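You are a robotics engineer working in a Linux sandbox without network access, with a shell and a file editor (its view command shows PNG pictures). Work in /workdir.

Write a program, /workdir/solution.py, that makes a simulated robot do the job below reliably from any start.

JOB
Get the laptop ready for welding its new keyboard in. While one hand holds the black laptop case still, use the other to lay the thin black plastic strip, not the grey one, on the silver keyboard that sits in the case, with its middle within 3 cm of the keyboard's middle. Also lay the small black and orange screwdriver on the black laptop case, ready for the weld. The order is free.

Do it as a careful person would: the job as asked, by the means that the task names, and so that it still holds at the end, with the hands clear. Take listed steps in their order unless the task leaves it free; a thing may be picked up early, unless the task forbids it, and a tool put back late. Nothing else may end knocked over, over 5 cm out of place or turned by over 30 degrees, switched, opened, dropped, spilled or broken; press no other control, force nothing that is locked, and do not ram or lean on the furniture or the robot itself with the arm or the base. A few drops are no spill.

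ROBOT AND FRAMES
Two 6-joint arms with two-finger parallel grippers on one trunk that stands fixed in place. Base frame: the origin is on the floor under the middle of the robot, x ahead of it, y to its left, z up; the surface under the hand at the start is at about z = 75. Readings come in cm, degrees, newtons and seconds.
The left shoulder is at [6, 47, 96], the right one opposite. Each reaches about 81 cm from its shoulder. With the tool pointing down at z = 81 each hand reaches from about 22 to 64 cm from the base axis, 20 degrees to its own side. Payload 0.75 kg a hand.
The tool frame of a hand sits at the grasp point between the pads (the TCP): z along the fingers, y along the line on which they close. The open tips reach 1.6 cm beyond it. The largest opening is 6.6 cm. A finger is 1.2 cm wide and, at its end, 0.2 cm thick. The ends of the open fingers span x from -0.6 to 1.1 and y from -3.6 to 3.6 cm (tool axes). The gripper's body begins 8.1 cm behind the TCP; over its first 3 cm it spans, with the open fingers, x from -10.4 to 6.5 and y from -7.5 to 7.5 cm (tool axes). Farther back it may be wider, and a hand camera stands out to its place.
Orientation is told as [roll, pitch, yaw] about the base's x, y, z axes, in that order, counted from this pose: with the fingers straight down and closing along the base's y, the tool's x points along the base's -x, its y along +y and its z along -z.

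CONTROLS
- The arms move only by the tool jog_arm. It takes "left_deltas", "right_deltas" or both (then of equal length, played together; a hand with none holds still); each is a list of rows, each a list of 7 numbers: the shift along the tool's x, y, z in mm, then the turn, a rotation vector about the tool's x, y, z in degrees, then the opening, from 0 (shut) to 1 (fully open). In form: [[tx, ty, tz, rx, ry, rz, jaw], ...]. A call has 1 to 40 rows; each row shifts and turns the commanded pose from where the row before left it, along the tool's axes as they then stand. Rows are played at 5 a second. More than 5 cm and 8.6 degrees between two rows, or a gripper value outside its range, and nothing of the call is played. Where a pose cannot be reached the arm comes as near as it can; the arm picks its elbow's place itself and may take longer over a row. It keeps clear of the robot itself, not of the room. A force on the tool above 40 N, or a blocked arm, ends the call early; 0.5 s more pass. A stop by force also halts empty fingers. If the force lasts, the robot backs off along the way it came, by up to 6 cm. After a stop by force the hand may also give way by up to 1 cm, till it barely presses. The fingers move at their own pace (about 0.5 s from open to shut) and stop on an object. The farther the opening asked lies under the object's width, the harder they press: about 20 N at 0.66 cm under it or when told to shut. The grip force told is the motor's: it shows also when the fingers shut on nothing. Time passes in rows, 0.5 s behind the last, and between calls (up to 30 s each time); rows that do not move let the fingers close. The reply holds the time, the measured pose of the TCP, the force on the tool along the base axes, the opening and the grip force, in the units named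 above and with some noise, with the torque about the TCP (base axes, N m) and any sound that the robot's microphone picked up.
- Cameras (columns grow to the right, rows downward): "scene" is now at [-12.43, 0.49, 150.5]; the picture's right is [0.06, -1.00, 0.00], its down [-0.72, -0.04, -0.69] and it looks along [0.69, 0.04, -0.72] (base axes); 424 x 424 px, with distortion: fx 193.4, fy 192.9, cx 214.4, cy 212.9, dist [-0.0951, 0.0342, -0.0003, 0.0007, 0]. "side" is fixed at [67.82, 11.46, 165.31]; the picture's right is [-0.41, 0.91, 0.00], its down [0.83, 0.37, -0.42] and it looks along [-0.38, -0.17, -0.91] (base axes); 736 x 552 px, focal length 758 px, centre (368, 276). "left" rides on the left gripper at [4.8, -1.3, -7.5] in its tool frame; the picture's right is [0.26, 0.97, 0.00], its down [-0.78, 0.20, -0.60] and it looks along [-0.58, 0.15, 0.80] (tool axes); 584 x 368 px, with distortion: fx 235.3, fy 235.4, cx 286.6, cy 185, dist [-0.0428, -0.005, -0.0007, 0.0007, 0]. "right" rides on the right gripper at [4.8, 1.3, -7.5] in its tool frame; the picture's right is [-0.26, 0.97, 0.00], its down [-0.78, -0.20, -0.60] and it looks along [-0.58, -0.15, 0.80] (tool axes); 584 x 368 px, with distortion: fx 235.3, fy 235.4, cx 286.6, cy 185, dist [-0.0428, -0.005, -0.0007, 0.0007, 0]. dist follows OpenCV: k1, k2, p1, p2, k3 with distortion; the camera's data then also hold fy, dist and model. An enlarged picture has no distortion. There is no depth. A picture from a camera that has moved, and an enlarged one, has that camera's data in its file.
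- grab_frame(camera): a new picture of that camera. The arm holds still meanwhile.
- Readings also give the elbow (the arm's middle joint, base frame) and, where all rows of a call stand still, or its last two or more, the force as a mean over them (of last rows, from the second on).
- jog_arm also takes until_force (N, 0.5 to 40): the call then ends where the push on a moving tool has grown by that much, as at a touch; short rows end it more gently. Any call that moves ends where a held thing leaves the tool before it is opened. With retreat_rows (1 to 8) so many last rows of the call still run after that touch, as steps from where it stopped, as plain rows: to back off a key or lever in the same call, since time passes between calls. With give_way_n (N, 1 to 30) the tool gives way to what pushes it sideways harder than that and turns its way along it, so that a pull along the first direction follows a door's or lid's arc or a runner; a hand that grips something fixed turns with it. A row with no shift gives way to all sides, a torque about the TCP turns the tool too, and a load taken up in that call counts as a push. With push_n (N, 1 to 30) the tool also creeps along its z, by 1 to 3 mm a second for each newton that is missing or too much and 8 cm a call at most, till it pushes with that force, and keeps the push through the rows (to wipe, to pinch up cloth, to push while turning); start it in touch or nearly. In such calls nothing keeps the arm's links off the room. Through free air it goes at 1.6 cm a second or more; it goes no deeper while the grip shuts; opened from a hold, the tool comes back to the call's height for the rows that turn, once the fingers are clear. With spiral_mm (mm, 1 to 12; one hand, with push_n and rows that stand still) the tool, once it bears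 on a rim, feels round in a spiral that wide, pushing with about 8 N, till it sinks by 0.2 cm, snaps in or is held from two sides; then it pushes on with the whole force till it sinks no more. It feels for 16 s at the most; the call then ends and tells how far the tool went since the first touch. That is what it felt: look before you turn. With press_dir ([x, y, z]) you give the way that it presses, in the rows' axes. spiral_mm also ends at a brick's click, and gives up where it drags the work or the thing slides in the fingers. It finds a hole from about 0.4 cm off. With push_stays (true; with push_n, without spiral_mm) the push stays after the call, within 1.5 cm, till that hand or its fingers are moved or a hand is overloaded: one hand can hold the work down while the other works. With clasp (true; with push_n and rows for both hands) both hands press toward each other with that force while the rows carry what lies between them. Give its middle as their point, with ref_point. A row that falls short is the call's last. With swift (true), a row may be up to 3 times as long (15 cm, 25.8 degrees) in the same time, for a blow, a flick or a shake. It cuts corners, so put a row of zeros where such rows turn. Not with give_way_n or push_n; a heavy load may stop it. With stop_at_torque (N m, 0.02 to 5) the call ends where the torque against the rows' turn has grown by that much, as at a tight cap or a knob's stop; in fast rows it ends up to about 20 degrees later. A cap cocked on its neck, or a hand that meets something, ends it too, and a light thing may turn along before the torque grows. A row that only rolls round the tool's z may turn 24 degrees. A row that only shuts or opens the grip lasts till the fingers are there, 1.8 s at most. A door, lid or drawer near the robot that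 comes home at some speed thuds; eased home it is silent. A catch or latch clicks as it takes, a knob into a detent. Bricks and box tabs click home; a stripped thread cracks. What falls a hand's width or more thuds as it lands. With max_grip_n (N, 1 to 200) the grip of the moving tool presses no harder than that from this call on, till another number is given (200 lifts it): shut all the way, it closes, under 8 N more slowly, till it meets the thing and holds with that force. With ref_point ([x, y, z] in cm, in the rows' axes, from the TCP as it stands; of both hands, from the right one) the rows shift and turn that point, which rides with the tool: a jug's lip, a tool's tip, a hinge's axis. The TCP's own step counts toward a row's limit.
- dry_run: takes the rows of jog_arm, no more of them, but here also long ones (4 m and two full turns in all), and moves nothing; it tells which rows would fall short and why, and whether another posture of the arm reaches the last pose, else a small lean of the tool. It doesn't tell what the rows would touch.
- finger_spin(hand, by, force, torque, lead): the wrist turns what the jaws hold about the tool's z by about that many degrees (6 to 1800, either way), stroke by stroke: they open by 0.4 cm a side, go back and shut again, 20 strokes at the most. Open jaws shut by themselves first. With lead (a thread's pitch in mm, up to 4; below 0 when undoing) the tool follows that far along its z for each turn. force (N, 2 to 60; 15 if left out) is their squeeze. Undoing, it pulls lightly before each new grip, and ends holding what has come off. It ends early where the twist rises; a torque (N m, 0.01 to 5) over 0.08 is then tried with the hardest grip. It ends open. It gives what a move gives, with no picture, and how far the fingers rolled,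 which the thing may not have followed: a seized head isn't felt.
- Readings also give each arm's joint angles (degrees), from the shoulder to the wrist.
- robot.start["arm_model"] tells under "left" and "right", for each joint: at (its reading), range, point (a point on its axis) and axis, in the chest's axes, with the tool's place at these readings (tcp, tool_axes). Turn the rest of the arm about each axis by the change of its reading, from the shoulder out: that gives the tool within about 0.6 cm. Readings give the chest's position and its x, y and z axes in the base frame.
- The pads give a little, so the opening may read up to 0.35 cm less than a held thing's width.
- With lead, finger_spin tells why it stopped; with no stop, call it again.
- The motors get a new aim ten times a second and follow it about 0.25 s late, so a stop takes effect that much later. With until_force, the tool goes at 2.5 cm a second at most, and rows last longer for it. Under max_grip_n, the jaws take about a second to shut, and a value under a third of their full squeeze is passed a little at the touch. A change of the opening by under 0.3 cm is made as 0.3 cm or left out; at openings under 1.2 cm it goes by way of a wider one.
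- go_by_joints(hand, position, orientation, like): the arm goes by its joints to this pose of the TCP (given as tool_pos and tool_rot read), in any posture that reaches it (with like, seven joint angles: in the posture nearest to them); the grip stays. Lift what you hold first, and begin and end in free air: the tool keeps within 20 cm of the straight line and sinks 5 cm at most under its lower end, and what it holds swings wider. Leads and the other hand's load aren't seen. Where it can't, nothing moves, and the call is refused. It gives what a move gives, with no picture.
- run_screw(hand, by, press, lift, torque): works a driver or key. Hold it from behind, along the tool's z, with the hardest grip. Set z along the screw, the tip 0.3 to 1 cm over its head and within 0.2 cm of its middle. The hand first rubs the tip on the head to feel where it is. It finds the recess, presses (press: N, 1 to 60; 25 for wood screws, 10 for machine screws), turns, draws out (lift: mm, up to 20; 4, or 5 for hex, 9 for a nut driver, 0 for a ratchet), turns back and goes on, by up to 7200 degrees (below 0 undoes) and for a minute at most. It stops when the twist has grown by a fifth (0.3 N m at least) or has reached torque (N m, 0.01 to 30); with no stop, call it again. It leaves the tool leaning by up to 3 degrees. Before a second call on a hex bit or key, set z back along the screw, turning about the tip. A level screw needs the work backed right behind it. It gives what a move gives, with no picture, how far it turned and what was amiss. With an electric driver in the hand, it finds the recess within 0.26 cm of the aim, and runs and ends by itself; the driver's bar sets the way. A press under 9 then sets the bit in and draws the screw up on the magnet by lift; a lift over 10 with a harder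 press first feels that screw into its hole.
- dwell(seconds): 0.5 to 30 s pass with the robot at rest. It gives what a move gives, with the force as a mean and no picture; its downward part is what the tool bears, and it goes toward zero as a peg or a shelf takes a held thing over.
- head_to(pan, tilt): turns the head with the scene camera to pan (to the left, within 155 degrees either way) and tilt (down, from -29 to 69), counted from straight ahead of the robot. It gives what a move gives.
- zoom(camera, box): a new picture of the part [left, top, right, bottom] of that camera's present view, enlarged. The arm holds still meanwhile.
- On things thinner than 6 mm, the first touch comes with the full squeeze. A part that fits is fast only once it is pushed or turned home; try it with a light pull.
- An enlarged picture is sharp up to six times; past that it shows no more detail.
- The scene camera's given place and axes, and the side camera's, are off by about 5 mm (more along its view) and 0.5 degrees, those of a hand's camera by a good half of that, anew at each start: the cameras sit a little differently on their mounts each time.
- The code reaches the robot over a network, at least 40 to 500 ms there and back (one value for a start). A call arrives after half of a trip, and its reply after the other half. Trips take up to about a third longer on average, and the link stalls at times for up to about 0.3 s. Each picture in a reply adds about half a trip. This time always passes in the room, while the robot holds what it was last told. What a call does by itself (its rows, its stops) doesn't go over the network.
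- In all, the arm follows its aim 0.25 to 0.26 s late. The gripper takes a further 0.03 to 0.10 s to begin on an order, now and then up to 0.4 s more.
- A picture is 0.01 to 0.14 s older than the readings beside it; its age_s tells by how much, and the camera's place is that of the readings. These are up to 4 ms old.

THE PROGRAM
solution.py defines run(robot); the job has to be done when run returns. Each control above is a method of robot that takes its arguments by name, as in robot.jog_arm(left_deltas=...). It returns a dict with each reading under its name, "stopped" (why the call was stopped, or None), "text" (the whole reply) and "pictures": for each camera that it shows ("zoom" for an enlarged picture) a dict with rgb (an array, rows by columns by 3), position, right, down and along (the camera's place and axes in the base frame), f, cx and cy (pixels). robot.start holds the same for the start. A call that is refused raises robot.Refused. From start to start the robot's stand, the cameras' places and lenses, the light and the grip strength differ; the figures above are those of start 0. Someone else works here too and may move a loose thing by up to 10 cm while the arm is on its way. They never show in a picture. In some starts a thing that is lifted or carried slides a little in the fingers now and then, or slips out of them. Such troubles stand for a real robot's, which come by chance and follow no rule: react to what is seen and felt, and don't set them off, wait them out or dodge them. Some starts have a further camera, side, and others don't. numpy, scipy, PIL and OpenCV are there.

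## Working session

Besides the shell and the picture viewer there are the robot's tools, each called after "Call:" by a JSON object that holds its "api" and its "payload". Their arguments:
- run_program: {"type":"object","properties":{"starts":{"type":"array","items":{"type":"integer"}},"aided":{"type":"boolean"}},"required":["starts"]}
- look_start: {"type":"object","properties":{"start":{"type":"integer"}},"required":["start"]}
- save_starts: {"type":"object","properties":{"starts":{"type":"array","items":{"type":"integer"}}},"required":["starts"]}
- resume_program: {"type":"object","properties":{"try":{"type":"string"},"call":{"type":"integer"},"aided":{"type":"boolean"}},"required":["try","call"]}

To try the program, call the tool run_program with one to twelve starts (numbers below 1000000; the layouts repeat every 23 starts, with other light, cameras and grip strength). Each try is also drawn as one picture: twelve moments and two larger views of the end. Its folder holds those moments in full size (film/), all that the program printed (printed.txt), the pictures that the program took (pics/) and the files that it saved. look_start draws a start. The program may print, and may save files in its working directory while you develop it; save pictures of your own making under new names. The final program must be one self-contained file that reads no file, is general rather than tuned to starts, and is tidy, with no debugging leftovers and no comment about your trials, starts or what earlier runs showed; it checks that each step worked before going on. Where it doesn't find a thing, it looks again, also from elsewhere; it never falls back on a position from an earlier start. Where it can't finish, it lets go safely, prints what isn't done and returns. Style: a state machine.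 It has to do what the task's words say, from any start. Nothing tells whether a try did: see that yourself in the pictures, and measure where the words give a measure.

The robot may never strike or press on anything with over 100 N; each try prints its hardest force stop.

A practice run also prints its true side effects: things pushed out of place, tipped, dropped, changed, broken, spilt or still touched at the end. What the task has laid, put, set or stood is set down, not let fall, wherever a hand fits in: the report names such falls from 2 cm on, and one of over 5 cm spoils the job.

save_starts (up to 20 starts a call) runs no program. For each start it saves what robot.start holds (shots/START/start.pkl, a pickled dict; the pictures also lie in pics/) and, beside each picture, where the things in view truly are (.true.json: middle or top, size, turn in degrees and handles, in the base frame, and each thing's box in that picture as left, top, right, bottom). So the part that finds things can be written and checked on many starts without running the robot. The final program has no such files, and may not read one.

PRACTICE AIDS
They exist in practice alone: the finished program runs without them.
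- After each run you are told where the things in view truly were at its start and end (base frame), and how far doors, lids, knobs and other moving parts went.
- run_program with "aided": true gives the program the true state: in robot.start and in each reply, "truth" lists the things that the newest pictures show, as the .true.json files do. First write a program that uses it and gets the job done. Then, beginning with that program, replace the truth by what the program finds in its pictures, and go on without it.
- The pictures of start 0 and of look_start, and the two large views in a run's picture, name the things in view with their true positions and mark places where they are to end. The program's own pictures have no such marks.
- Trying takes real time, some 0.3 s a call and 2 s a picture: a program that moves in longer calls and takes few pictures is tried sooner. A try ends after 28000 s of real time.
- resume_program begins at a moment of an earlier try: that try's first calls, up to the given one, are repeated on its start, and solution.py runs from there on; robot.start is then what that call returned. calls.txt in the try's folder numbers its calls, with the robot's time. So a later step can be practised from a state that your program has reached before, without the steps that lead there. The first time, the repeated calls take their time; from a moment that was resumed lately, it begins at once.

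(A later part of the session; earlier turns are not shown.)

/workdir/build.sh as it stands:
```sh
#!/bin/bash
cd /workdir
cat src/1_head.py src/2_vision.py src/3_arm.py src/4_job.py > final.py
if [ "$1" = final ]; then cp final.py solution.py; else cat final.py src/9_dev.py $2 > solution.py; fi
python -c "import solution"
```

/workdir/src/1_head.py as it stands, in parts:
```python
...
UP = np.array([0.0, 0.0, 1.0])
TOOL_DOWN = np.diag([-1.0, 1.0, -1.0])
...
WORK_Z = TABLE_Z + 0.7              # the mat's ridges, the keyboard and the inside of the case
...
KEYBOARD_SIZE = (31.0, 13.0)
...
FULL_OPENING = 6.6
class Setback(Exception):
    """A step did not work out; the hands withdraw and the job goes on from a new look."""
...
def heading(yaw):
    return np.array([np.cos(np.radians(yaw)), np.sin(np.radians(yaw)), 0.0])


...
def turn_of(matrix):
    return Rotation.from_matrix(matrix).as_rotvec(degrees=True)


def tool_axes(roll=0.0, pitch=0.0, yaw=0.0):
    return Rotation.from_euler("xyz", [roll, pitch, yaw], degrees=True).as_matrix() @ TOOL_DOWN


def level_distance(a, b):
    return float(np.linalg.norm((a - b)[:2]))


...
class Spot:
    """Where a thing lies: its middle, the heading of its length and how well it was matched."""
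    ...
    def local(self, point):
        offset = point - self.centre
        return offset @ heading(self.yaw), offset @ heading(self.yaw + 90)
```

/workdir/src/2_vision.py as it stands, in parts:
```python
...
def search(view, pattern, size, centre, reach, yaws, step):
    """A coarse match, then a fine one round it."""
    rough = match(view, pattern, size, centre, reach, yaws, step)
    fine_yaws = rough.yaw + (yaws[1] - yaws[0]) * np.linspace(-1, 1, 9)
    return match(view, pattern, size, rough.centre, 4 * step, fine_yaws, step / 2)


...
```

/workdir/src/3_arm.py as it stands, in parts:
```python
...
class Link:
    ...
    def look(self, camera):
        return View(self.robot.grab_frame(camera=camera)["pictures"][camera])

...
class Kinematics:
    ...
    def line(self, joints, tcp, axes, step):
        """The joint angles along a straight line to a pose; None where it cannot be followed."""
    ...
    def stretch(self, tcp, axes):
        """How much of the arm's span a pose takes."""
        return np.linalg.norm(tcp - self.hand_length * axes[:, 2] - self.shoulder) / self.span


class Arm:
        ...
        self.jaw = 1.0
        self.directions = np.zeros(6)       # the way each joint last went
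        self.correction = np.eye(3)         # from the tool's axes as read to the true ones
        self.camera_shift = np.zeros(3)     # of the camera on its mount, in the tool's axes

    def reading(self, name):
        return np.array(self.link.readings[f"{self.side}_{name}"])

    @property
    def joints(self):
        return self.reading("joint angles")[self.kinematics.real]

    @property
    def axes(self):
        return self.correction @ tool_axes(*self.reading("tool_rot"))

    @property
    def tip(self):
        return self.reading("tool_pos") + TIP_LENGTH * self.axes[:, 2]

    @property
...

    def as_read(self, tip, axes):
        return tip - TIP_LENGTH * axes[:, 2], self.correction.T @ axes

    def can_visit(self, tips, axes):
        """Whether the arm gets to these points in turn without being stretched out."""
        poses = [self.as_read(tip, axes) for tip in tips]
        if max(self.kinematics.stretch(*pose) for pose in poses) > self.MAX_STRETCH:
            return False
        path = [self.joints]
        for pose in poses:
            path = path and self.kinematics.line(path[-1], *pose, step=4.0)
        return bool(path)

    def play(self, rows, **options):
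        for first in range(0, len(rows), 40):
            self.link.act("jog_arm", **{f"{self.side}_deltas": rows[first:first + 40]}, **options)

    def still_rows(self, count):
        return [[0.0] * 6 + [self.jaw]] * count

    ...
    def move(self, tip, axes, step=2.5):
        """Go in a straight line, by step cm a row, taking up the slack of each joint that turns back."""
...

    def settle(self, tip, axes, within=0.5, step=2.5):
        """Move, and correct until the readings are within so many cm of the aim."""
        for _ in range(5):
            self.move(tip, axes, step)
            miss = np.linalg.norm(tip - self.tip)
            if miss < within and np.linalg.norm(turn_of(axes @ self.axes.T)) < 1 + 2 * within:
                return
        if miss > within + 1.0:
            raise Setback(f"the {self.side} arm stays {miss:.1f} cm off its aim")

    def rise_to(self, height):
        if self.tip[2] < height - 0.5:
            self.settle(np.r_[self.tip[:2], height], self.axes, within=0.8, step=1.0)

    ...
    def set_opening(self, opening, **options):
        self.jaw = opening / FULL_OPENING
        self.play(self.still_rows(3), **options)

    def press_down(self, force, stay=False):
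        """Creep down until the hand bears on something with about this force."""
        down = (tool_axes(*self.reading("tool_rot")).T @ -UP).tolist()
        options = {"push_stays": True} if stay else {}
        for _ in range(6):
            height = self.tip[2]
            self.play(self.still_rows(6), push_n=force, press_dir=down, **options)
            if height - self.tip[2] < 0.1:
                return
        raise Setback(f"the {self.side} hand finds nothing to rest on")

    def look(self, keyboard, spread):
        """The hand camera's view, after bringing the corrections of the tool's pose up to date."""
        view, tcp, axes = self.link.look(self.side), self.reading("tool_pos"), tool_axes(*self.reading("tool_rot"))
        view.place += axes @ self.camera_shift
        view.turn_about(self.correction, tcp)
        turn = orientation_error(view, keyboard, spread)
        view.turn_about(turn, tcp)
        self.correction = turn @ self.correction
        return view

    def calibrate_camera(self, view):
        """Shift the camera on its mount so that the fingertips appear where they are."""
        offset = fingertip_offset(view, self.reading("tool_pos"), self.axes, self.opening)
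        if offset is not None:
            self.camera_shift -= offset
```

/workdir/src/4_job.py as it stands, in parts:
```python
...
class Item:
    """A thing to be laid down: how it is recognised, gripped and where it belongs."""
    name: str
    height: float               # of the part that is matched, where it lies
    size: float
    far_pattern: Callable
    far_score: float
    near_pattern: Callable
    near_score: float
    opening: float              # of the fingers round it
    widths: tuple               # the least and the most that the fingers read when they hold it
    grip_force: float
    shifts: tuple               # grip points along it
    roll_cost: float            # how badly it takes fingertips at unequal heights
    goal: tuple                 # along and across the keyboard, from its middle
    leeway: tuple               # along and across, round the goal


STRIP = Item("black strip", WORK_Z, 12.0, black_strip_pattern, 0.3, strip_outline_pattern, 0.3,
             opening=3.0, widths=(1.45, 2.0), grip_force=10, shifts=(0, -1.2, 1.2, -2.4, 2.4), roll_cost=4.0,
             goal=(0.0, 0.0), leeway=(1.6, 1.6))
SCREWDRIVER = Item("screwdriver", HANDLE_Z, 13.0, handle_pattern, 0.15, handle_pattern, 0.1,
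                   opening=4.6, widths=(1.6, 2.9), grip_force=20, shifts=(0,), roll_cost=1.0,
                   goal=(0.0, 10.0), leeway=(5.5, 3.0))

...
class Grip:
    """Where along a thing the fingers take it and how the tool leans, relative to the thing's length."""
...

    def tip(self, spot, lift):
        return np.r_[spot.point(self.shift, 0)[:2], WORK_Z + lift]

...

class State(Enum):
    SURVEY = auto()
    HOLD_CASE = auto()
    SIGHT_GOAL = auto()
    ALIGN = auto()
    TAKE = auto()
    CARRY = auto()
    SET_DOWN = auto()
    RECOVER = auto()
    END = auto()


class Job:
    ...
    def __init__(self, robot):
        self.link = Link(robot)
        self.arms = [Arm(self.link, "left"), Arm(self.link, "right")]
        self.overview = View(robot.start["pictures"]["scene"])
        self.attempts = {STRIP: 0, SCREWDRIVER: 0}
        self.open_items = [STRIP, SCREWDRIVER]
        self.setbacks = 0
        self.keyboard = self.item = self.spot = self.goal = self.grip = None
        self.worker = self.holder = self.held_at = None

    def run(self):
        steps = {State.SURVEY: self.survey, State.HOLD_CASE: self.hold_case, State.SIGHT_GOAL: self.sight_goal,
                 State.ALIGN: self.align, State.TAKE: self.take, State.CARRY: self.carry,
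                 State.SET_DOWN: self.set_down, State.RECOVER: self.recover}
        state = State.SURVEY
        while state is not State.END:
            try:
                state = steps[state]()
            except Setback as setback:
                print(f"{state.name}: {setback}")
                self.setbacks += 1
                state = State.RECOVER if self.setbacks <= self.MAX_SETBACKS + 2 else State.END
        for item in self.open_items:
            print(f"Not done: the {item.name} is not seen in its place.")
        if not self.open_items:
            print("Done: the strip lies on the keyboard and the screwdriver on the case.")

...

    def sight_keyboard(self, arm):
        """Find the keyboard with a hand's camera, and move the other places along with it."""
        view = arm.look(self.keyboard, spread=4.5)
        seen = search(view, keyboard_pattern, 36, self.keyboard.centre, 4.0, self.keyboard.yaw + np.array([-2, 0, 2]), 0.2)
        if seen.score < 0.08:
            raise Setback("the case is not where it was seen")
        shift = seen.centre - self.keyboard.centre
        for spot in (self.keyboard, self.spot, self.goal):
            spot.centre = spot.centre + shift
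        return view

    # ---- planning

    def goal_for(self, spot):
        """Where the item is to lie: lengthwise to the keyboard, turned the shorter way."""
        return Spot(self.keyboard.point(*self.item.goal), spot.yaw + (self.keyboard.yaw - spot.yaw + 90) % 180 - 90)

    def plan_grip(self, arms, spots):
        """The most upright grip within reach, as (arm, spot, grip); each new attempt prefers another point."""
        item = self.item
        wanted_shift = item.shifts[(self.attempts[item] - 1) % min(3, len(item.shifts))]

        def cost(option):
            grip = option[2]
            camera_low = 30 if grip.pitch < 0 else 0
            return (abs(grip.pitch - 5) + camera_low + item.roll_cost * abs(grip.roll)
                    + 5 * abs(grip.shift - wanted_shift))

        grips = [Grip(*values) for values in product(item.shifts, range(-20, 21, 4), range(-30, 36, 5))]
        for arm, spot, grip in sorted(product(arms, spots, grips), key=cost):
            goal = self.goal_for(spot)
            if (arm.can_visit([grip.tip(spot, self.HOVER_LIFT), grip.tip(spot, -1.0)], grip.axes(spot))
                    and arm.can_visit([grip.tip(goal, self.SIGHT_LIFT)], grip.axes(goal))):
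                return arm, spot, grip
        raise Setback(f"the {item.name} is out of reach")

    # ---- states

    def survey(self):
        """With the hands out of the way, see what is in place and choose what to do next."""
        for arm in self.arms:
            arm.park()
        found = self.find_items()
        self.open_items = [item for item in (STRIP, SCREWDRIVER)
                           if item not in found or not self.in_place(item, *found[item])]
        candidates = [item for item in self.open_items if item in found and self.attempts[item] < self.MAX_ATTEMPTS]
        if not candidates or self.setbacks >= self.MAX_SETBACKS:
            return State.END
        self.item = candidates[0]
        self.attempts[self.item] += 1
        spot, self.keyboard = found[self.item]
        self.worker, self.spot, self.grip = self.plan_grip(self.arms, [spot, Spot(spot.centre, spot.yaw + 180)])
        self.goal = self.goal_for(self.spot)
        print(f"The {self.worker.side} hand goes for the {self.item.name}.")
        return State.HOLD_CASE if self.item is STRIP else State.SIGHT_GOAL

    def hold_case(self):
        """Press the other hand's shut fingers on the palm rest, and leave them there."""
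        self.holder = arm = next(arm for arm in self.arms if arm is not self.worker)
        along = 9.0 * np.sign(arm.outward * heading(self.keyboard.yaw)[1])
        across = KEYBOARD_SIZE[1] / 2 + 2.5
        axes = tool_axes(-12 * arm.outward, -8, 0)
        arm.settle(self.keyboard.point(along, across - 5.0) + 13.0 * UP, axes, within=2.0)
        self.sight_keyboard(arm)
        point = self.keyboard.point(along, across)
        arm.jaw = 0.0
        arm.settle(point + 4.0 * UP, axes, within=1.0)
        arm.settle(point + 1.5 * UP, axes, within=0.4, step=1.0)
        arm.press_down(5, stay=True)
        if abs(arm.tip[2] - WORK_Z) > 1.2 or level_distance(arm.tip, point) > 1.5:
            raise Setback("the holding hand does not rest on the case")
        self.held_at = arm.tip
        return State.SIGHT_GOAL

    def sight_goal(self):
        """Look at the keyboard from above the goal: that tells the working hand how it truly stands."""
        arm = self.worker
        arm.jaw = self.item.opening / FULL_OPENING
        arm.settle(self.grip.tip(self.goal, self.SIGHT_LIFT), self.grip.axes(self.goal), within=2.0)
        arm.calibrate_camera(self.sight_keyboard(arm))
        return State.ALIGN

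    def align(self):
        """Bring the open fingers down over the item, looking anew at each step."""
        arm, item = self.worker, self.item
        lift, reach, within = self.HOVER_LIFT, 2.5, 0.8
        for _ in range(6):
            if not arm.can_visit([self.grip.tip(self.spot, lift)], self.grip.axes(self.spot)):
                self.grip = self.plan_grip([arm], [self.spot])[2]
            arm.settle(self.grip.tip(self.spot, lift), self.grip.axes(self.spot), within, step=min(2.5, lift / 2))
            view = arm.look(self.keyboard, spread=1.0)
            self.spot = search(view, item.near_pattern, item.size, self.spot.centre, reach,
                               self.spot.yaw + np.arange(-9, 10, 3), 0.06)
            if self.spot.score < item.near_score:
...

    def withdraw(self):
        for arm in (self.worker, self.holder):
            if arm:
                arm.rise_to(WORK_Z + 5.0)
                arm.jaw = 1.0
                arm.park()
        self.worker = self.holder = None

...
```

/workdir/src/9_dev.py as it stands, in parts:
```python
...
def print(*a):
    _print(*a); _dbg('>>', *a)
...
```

```bash
cd /workdir && python - <<'E'
import pickle
st,L=pickle.load(open('runs/009_start0/log.pkl','rb'))
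for n in (8,9,17,18,19,20,29,52):
    r=L[n-1]['r']; print(n,[l for l in r['text'].split('\n') if not any(k in l for k in ('tool_','ft_','grip_w','grasp_f','joint','elbow','chest','head pan','time:'))], r.get('left_mean force'),r.get('right_mean force'),[k for k in r if k not in L[0]['r']])
for n,e in enumerate(L[:60],1):
    for t in e['r'].get('truth') or []:
        if t['name']=='keyboard flat lead' and e['name']!='jog_arm': print(n,t['now'],end='; ')
print()
for n in range(9,34): print(n,L[n-1]['r'].get('right_tool_pos'),L[n-1]['r'].get('right_ft_force'),end=' | ') if n%4==1 else 0
E
```

```text
8 ['right_mean force: [-0.09, -2.09, 6.87]', 'right_still pressing with: 5'] [4.98, -3.69, -0.44] [-0.09, -2.09, 6.87] ['left_mean force', 'right_mean force', 'right_still pressing with', "right joints allow a turn about the tool's z of"]
9 ['right_mean force: [-1.51, -3.48, 11.83]', 'right_still pressing with: 5'] [4.72, -3.74, -0.63] [-1.51, -3.48, 11.83] ['left_mean force', 'right_mean force', 'right_still pressing with', "right joints allow a turn about the tool's z of"]
17 ['right_mean force: [-1.39, -3.54, 10.81]', 'right_still pressing with: 5'] [-15.41, 10.73, 4.68] [-1.39, -3.54, 10.81] ['left_mean force', 'right_mean force', 'right_still pressing with']
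18 ['right_mean force: [-1.58, -4.12, 10.83]', 'right_still pressing with: 5'] [-16.97, 11.71, 6.19] [-1.58, -4.12, 10.83] ['left_mean force', 'right_mean force', 'right_still pressing with']
19 ['right_mean force: [-1.28, -4.71, 10.7]', 'right_still pressing with: 5'] [-12.71, 8.99, 7.12] [-1.28, -4.71, 10.7] ['left_mean force', 'right_mean force', 'right_still pressing with']
20 ['right_mean force: [-1.94, -5.07, 11.6]', 'right_still pressing with: 5'] [-7.98, 3.74, 7.1] [-1.94, -5.07, 11.6] ['left_mean force', 'right_mean force', 'right_still pressing with']
29 ['right_mean force: [-0.83, -2.51, 11.22]', 'right_still pressing with: 5'] [0.56, 0.45, -0.01] [-0.83, -2.51, 11.22] ['left_mean force', 'right_mean force', 'right_still pressing with']
52 ['right_mean force: [18.67, 11.81, -5.02]'] [-1.68, 1.6, 0.56] [18.67, 11.81, -5.02] ['left_mean force', 'right_mean force', "right joints allow a turn about the tool's z of"]
3 -0.1; 5 -0.1; 11 -0.5; 13 -0.6; 15 -0.7; 37 -2.4; 39 -2.4; 41 -2.4; 45 -2.4; 59 -2.6; 
9 [30.33, -5.18, 77.18] [-1.5, -3.7, 11.1] | 13 None None | 17 [30.34, -5.13, 77.17] [-2.3, -2.8, 10.6] | 21 [30.35, -5.1, 77.16] [-0.9, -1.3, 12.0] | 25 [30.36, -5.08, 77.2] [-0.6, -2.6, 11.3] | 29 [30.37, -5.06, 77.2] [-1.7, -3.1, 10.8] | 33 [30.38, -4.97, 81.83] [-0.1, -1.0, -9.2] | 
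```

View /workdir/runs/009_start0/film.png

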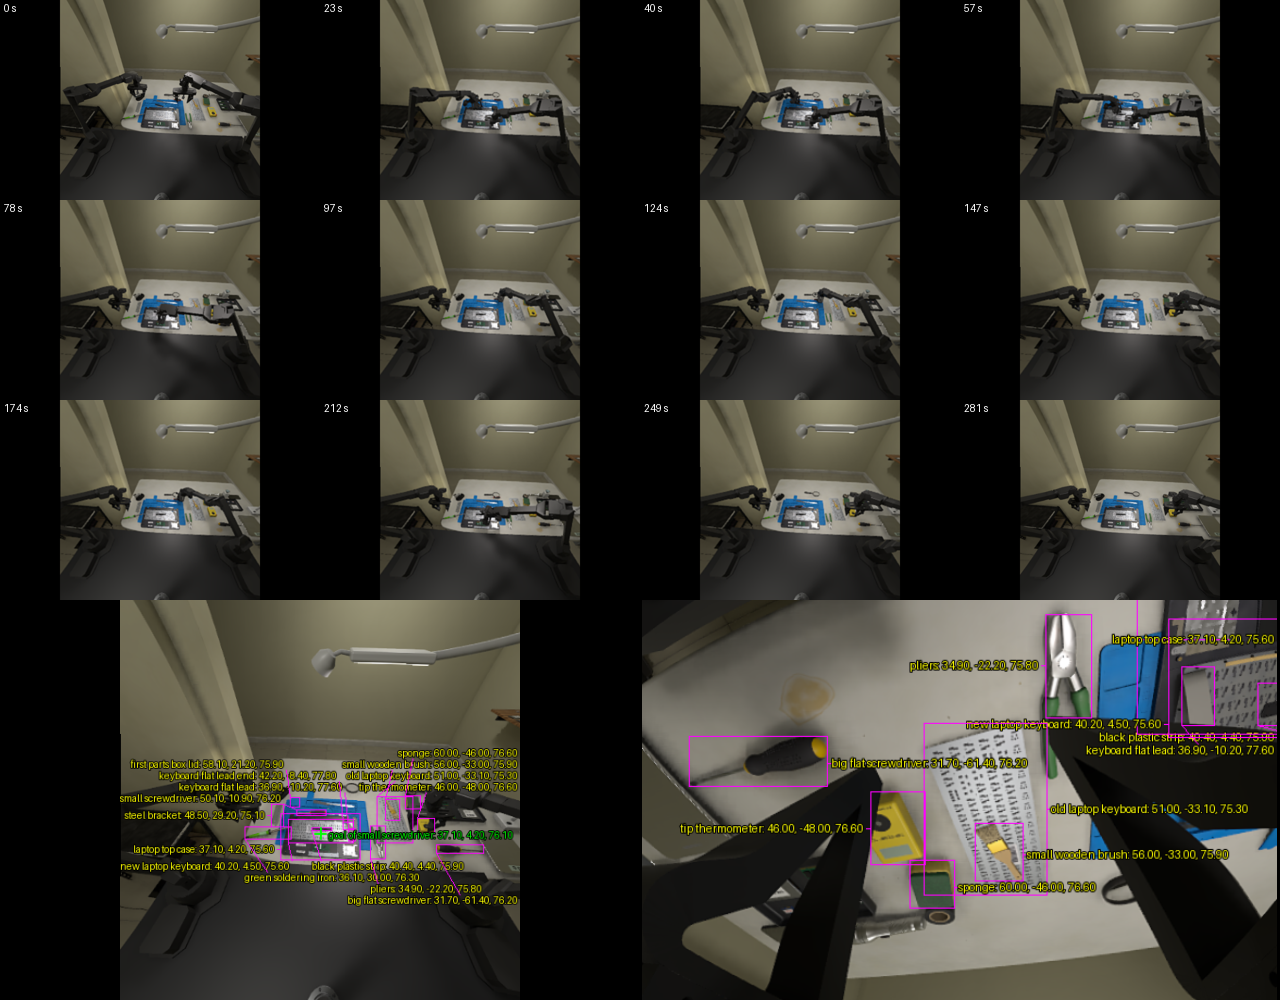

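```bash
cd /workdir && cat > ed.py <<'E'
def sub(path, *pairs):
    s=open(path).read()
    for a,b in zip(pairs[::2],pairs[1::2]):
        assert s.count(a)==1,(s.count(a),a)
        s=s.replace(a,b)
    open(path,'w').write(s)
def between(path,a,b,new):
    s=open(path).read(); i=s.index(a); j=s.index(b,i) if b else len(s)
    open(path,'w').write(s[:i]+new+s[j:])
E
python - <<'E'
from ed import *
between('src/3_arm.py','    def can_visit','    def play','''    def can_follow(self, route):
        """Whether the arm gets to these poses (tip, axes) in turn without being stretched out."""
        poses = [self.as_read(*pose) for pose in route]
        if max(self.kinematics.stretch(*pose) for pose in poses) > self.MAX_STRETCH:
            return False
        path = [self.joints]
        for pose in poses:
            path = path and self.kinematics.line(path[-1], *pose, step=4.0)
        return bool(path)

''')
between('src/3_arm.py','    def settle','    def rise_to','''    def settle(self, tip, axes, within=0.5, step=2.5):
        """Move, and correct until the readings are within so many cm of the aim."""
        for _ in range(5):
            if np.linalg.norm(tip - self.tip) < within and angle_between(axes, self.axes) < 1 + 2 * within:
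                return
            self.move(tip, axes, step)
        if np.linalg.norm(tip - self.tip) > within + 1.0:
            raise Setback(f"the {self.side} arm does not get to its aim")

''')
between('src/3_arm.py','    def press_down','    def look(self, keyboard','''    def press_down(self, force, **options):
        """Creep down until the hand bears on something; each push is longer than the joints' slack."""
        down = (tool_axes(*self.reading("tool_rot")).T @ -UP).tolist()
        for _ in range(4):
            height = self.tip[2]
            self.play(self.still_rows(int(np.ceil(36 / force))), push_n=force, press_dir=down, **options)
            if height - self.tip[2] < 0.15:
                return
        raise Setback(f"the {self.side} hand finds nothing to rest on")

''')
sub('src/3_arm.py','''    def as_read''','''    @property
    def pressing(self):
        return bool(self.link.readings.get(f"{self.side}_still pressing with"))

    def as_read''')
sub('src/1_head.py','def tool_axes','''def angle_between(axes, other_axes):
    return float(np.linalg.norm(turn_of(axes @ other_axes.T)))


def tool_axes''')
J='src/4_job.py'
between(J,'    def tip(self, spot, lift)','class State','''    def pose(self, spot, lift, upright=False):
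        """The point between the fingertips, so high above the work, and the tool's axes."""
        lean = Rotation.from_euler("yxz", [self.pitch, 0 if upright else self.roll, spot.yaw], degrees=True)
        return np.r_[spot.point(self.shift, 0)[:2], WORK_Z + lift], lean.as_matrix() @ TOOL_DOWN


''')
between(J,'    def sight_keyboard','    # ---- states','''    def sight_keyboard(self, arm):
        """Look down on the keyboard with a hand's camera: that shows how the hand truly stands.

        The keyboard and the item are shifted to where this hand has to look for them.
        """
        outward = self.keyboard.yaw + (0 if arm.outward * heading(self.keyboard.yaw)[1] > 0 else 180)
        arm.jaw = STRIP.opening / FULL_OPENING
        arm.settle(self.keyboard.centre + self.SIGHT_LIFT * UP, tool_axes(0, 28, outward), within=2.0)
        view = arm.look(self.keyboard, spread=4.5)
        seen = search(view, keyboard_pattern, 36, self.keyboard.centre, 4.0, self.keyboard.yaw + np.arange(-2, 3, 2), 0.2)
        if seen.score < 0.12:
            raise Setback("the case is not where it was seen")
        arm.calibrate_camera(view)
        self.spot.centre += seen.centre - self.keyboard.centre
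        self.keyboard.centre = seen.centre

    # ---- planning

    def goal_for(self, spot):
        """Where the item is to lie: lengthwise to the keyboard, turned the shorter way."""
        return Spot(self.keyboard.point(*self.item.goal), spot.yaw + (self.keyboard.yaw - spot.yaw + 90) % 180 - 90)

    def carry_route(self, spot, grip):
        """A low way to the goal, in across the keyboard's middle and so clear of the flat lead at its end."""
        goal = self.goal_for(spot)
        route = [grip.pose(goal, self.CARRY_LIFT, upright=True)]
        if self.keyboard.local(spot.centre)[1] < -KEYBOARD_SIZE[1]:
            entry = Spot(self.keyboard.point(0, -0.65 * KEYBOARD_SIZE[1]), goal.yaw)
            route.insert(0, grip.pose(entry, self.CARRY_LIFT))
        return route

    def feasible(self, arm, spot, grip):
        return arm.can_follow([grip.pose(spot, self.HOVER_LIFT), grip.pose(spot, -0.7), *self.carry_route(spot, grip)])

    def plan_grip(self, arms, spots):
        """The most upright grip within reach, as (arm, spot, grip); each new attempt prefers another point."""
        item = self.item
        wanted_shift = item.shifts[(self.attempts[item] - 1) % min(3, len(item.shifts))]

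        def cost(option):
            grip = option[2]
            body_low = 2 * max(abs(grip.pitch) - 25, 0)
            camera_low = 30 if grip.pitch < 0 else 0
            return (abs(grip.pitch - 5) + body_low + camera_low + item.roll_cost * abs(grip.roll)
                    + 5 * abs(grip.shift - wanted_shift))

        grips = [Grip(*values) for values in product(item.shifts, range(-24, 25, 3), range(-30, 36, 5))]
        for option in sorted(product(arms, spots, grips), key=cost):
            if self.feasible(*option):
                return option
        raise Setback(f"the {item.name} is out of reach")

''')
between(J,'        self.goal = self.goal_for(self.spot)\n','    def withdraw','''        print(f"The {self.worker.side} hand goes for the {self.item.name}.")
        return State.HOLD_CASE if self.item is STRIP else State.ALIGN

    def hold_case(self):
        """Press the other hand's shut fingers on the palm rest, and leave them there."""
        self.holder = arm = next(arm for arm in self.arms if arm is not self.worker)
        self.sight_keyboard(arm)
        along = 9.0 * np.sign(arm.outward * heading(self.keyboard.yaw)[1])
        point, axes = self.keyboard.point(along, KEYBOARD_SIZE[1] / 2 + 2.5), tool_axes(-12 * arm.outward, -8, 0)
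        arm.jaw = 0.0
        arm.settle(point + 8.0 * UP, axes, within=1.5)
        arm.settle(point + 1.5 * UP, axes, within=0.4, step=1.5)
        arm.press_down(5, push_stays=True)
        if not arm.pressing or abs(arm.tip[2] - WORK_Z) > 1.2 or level_distance(arm.tip, point) > 1.5:
            raise Setback("the holding hand does not rest on the case")
        return State.ALIGN

    def align(self):
        """Bring the open fingers down over the item, looking anew at each step."""
        arm, item = self.worker, self.item
        self.sight_keyboard(arm)
        arm.jaw = item.opening / FULL_OPENING
        self.grip = self.plan_grip([arm], [self.spot])[2]
        lift, reach, within = self.HOVER_LIFT, 2.5, 0.8
        for _ in range(6):
            arm.settle(*self.grip.pose(self.spot, lift), within, step=lift / 2)
            view = arm.look(self.keyboard, spread=1.0)
            self.spot = search(view, item.near_pattern, item.size, self.spot.centre, reach,
                               self.spot.yaw + np.arange(-9, 10, 3), 0.06)
            if self.spot.score < item.near_score:
                raise Setback(f"the {item.name} is not where it was seen")
            along, across = self.spot.local(arm.tip)
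            if (lift == self.CLOSE_LIFT and abs(across) < item.precision and abs(along - self.grip.shift) < 0.7
                    and angle_between(self.grip.pose(self.spot, lift)[1], arm.axes) < 12 * item.precision):
                return State.TAKE
            if lift == self.HOVER_LIFT and not self.feasible(arm, self.spot, self.grip):
                self.grip = self.plan_grip([arm], [self.spot])[2]
            lift, reach, within = self.CLOSE_LIFT, 1.5, 0.8 * item.precision
        raise Setback(f"the fingers do not come to rest over the {item.name}")

    def take(self):
        """Lower the fingertips to what the item lies on, grip it and lift it."""
        arm = self.worker
        arm.move(*self.grip.pose(self.spot, 0.7), step=0.5)
        arm.press_down(2)
        arm.set_opening(0.0, max_grip_n=self.item.grip_force)
        self.check_grip()
        arm.rise_to(WORK_Z + self.CARRY_LIFT)
        self.check_grip()
        return State.CARRY

    def check_grip(self):
        least, most = self.item.widths
        if not least < self.worker.opening < most:
            raise Setback(f"the fingers, {self.worker.opening:.2f} cm apart, do not hold the {self.item.name}")

    def carry(self):
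        for pose in self.carry_route(self.spot, self.grip):
            self.worker.settle(*pose, within=0.8, step=1.5)
            self.check_grip()
        return State.SET_DOWN

    def set_down(self):
        """With the case still held, lower the item until it or the fingers touch, let go and withdraw."""
        if self.holder and not self.holder.pressing:
            self.holder.press_down(5, push_stays=True)
        self.worker.move(*self.grip.pose(self.goal_for(self.spot), 1.0, upright=True), step=0.5)
        self.let_go()
        self.withdraw()
        return State.SURVEY

    def let_go(self):
        self.worker.press_down(2)
        self.worker.set_opening(self.item.opening)

''')
sub(J,'    SIGHT_GOAL = auto()\n','',
''' State.HOLD_CASE: self.hold_case, State.SIGHT_GOAL: self.sight_goal,
                 State.ALIGN: self.align, State.TAKE: self.take, State.CARRY: self.carry,
                 State.SET_DOWN: self.set_down, State.RECOVER: self.recover}''',
''' State.HOLD_CASE: self.hold_case, State.ALIGN: self.align,
                 State.TAKE: self.take, State.CARRY: self.carry, State.SET_DOWN: self.set_down,
                 State.RECOVER: self.recover}''',
'self.spot = self.goal = self.grip = None\n        self.worker = self.holder = self.held_at = None','self.spot = self.grip = self.worker = self.holder = None',
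'    widths: tuple ','    precision: float            # with which they have to be centred on it\n    widths: tuple ',
'opening=3.0, widths=(1.45, 2.0), grip_force=10, shifts=(0, -1.2, 1.2, -2.4, 2.4), roll_cost=4.0,\n             goal','opening=3.0, precision=0.25, widths=(1.45, 2.0), grip_force=10,\n             shifts=(0, -1.2, 1.2, -2.4, 2.4), roll_cost=4.0, goal',
'opening=4.6, widths=(1.6, 2.9), grip_force=20, shifts=(0,), roll_cost=1.0,\n                   goal','opening=4.6, precision=0.4, widths=(1.6, 2.9), grip_force=20,\n                   shifts=(0,), roll_cost=2.5, goal')
E
./build.sh dev
```

```text
(no output)
```

Call:
{"api": "run_program", "payload": {"starts": [0,7], "aided": true}}

```text
start 0: the program ran to its end; ended at 125 s after 52 calls; force stops 0; side effects: none; picture: runs/010_start0/film.png
truly, at the start (base frame, cm): black plastic strip middle [52.2, 6.8, 75.7], turned -106.0 degrees; laptop top case middle [37.1, 4.0, 75.6], turned -90.0 degrees; new laptop keyboard middle [40.2, 4.3, 75.6], turned -90.0 degrees; small screwdriver middle [61.1, -9.5, 76.7], turned 84.0 degrees; green soldering iron middle [36.1, 30.0, 76.3], turned -72.0 degrees; steel bracket middle [48.5, 29.2, 75.1], turned -90.0 degrees; keyboard flat lead middle [36.7, -10.4, 77.8], turned to -0.1 degrees (shut -25.0, open 150.0); keyboard flat lead end middle [42.0, -8.6, 78.3], turned to -0.0 degrees (shut -25.0, open 150.0); first parts box lid middle [58.0, 21.1, 75.9], turned to -0.0 degrees (shut 0.0, open 186.0); second parts box lid middle [58.0, 16.6, 75.9], turned to -0.0 degrees (shut 0.0, open 186.0); pliers middle [34.9, -22.2, 75.8], turned -178.0 degrees; silicone repair mat middle [45.7, 3.3, 75.4], turned -90.0 degrees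; soldering iron stand middle [63.0, 31.1, 79.7], turned -117.0 degrees; grey plastic strip middle [58.2, 5.8, 75.6], turned -97.0 degrees; steel pry tool middle [50.4, 0.6, 75.4], turned -92.0 degrees; third parts box lid middle [65.0, 12.5, 75.5], turned to 185.6 degrees (shut 0.0, open 186.0)
truly, at the end (base frame, cm): black plastic strip middle [40.3, 4.6, 75.9], turned -91.0 degrees; laptop top case middle [37.1, 4.1, 75.6], turned -90.0 degrees; new laptop keyboard middle [40.2, 4.4, 75.6], turned -90.0 degrees; small screwdriver middle [30.3, 7.0, 76.5], turned 88.0 degrees; green soldering iron middle [36.1, 30.0, 76.3], turned -72.0 degrees; pliers middle [34.9, -22.2, 75.8], turned -178.0 degrees; thermometer switch middle [41.2, -50.3, 78.1], turned to -12.0 degrees (shut -12.0, open 12.0); steel bracket middle [48.5, 29.2, 75.1], turned -90.0 degrees; tip thermometer middle [46.0, -48.0, 76.6], turned -90.0 degrees; old laptop keyboard middle [51.0, -33.1, 75.3], turned 2.0 degrees; keyboard flat lead middle [36.9, -10.3, 77.6], turned to -3.1 degrees (shut -25.0, open 150.0); big flat screwdriver middle [31.7, -61.4, 76.2], turned -90.0 degrees; small wooden brush middle [56.0, -33.0, 75.9], turned -165.0 degrees; keyboard flat lead end middle [42.1, -8.5, 77.9], turned to -0.8 degrees (shut -25.0, open 150.0); first parts box lid middle [58.1, 21.1, 75.9], turned to -0.0 degrees (shut 0.0, open 186.0); sponge middle [60.0, -46.0, 76.6]
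truly, parts that move: keyboard flat lead turns from -25 (shut) to 150 (open) degrees: -0.1 at the start, -3.1 to -0.1 on the way, -3.1 at the end; keyboard flat lead end turns from -25 (shut) to 150 (open) degrees: -0 at the start, -0.8 to -0 on the way, -0.8 at the end; first parts box lid turns from 0 (shut) to 186 (open) degrees: -0 at the start, -0 to -0 on the way, -0 at the end; second parts box lid turns from 0 (shut) to 186 (open) degrees: -0 at the start, -0 to -0 on the way, -0 at the end; third parts box lid turns from 0 (shut) to 186 (open) degrees: 185.6 at the start, 185.6 to 185.8 on the way, 185.8 at the end; tweezers arm turns from 0 (shut) to 3 (open) degrees: -0 at the start, -0 to -0 on the way, -0 at the end; thermometer switch turns from -12 (shut) to 12 (open) degrees: -12 at the start, -12 to -12 on the way, -12 at the end
The left hand goes for the black strip.
The right hand goes for the screwdriver.
Done: the strip lies on the keyboard and the screwdriver on the case.

start 7: the program ran to its end; ended at 242 s after 111 calls; force stops 0; side effects: none; picture: runs/010_start7/film.png
truly, at the start (base frame, cm): black plastic strip middle [47.2, 11.8, 75.7], turned -106.0 degrees; laptop top case middle [32.1, 9.0, 75.6], turned -90.0 degrees; new laptop keyboard middle [35.2, 9.3, 75.6], turned -90.0 degrees; small screwdriver middle [56.1, -4.5, 76.7], turned 84.0 degrees; keyboard flat lead end middle [37.0, -3.6, 78.3], turned to -0.0 degrees (shut -25.0, open 150.0); keyboard flat lead middle [31.7, -5.4, 77.8], turned to -0.1 degrees (shut -25.0, open 150.0); pliers middle [29.9, -17.2, 75.8], turned -178.0 degrees; silicone repair mat middle [40.7, 8.3, 75.4], turned -90.0 degrees; steel pry tool middle [45.4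, 5.6, 75.4], turned -92.0 degrees; green soldering iron middle [31.1, 35.0, 76.3], turned -72.0 degrees; tweezers arm middle [52.0, 0.4, 76.1], turned to -0.0 degrees (shut 0.0, open 3.0); second parts box lid middle [53.0, 21.6, 75.9], turned to -0.0 degrees (shut 0.0, open 186.0); steel tweezers middle [52.0, -0.1, 75.6], turned -94.0 degrees; steel bracket middle [43.5, 34.2, 75.1], turned -90.0 degrees; first parts box lid middle [53.0, 26.1, 75.9], turned to -0.0 degrees (shut 0.0, open 186.0); grey plastic strip middle [53.2, 10.8, 75.6], turned -97.0 degrees
truly, at the end (base frame, cm): black plastic strip middle [47.0, 11.9, 75.7], turned -107.0 degrees; laptop top case middle [32.1, 9.1, 75.6], turned -90.0 degrees; new laptop keyboard middle [35.2, 9.4, 75.6], turned -90.0 degrees; small screwdriver middle [56.1, -4.5, 76.7], turned 84.0 degrees; green soldering iron middle [31.1, 35.0, 76.3], turned -72.0 degrees; thermometer switch middle [36.2, -45.3, 78.1], turned to -12.0 degrees (shut -12.0, open 12.0); tip thermometer middle [41.0, -43.0, 76.6], turned -90.0 degrees; steel bracket middle [43.5, 34.2, 75.1], turned -90.0 degrees; pliers middle [29.9, -17.2, 75.8], turned -178.0 degrees; old laptop keyboard middle [46.0, -28.1, 75.3], turned 2.0 degrees; big flat screwdriver middle [26.7, -56.4, 76.2], turned -90.0 degrees; small wooden brush middle [51.0, -28.0, 75.9], turned -165.0 degrees; first parts box lid middle [53.1, 26.1, 75.9], turned to -0.0 degrees (shut 0.0, open 186.0); keyboard flat lead middle [31.9, -5.3, 77.6], turned to -3.6 degrees (shut -25.0, open 150.0); second parts box lid middle [53.1, 21.6, 75.9], turned to -0.0 degrees (shut 0.0, open 186.0); sponge middle [55.0, -41.0, 76.6]
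truly, parts that move: keyboard flat lead end turns from -25 (shut) to 150 (open) degrees: -0 at the start, -0.9 to -0 on the way, -0.9 at the end; keyboard flat lead turns from -25 (shut) to 150 (open) degrees: -0.1 at the start, -3.6 to -0.1 on the way, -3.6 at the end; tweezers arm turns from 0 (shut) to 3 (open) degrees: -0 at the start, -0 to -0 on the way, -0 at the end; second parts box lid turns from 0 (shut) to 186 (open) degrees: -0 at the start, -0 to -0 on the way, -0 at the end; first parts box lid turns from 0 (shut) to 186 (open) degrees: -0 at the start, -0 to -0 on the way, -0 at the end; thermometer switch turns from -12 (shut) to 12 (open) degrees: -12 at the start, -12 to -12 on the way, -12 at the end; third parts box lid turns from 0 (shut) to 186 (open) degrees: 185.8 at the start, 185.8 to 185.8 on the way, 185.8 at the end
The left hand goes for the black strip.
TAKE: the fingers, 2.15 cm apart, do not hold the black strip
The left hand goes for the black strip.
ALIGN: jog_arm was stopped: stopped in row 2 (right hand): the arm was blocked (hand on something outside); the commanded pose is now the measured one
The left hand goes for the black strip.
ALIGN: jog_arm was stopped: stopped in row 3 (right hand): the arm was blocked (hand on something outside); the commanded pose is now the measured one
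RECOVER: jog_arm was stopped: stopped in row 8 (right hand): the arm was blocked (hand on something outside); the commanded pose is now the measured one
RECOVER: jog_arm was stopped: stopped in row 1 (right hand): the arm was blocked (hand on something outside); the commanded pose is now the measured one
RECOVER: jog_arm was stopped: stopped in row 2 (right hand): the arm was blocked (hand on something outside); the commanded pose is now the measured one
RECOVER: jog_arm was stopped: stopped in row 1 (right hand): the arm was blocked (hand on something outside); the commanded pose is now the measured one
The left hand goes for the black strip.
HOLD_CASE: the holding hand does not rest on the case
The left hand goes for the black strip.
HOLD_CASE: the right arm does not get to its aim
The left hand goes for the black strip.
HOLD_CASE: the right arm does not get to its aim
The left hand goes for the black strip.
ALIGN: jog_arm was stopped: stopped in row 5 (right hand): the arm was blocked (hand on something outside); the commanded pose is now the measured one
RECOVER: jog_arm was stopped: stopped in row 1 (right hand): the arm was blocked (hand on something outside); the commanded pose is now the measured one
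RECOVER: jog_arm was stopped: stopped in row 1 (right hand): the arm was blocked (hand on something outside); the commanded pose is now the measured one
RECOVER: jog_arm was stopped: stopped in row 1 (right hand): the arm was blocked (hand on something outside); the commanded pose is now the measured one
RECOVER: jog_arm was stopped: stopped in row 1 (right hand): the arm was blocked (hand on something outside); the commanded pose is now the measured one
The right hand goes for the screwdriver.
ALIGN: the screwdriver is not where it was seen
Not done: the black strip is not seen in its place.
Not done: the screwdriver is not seen in its place.
```

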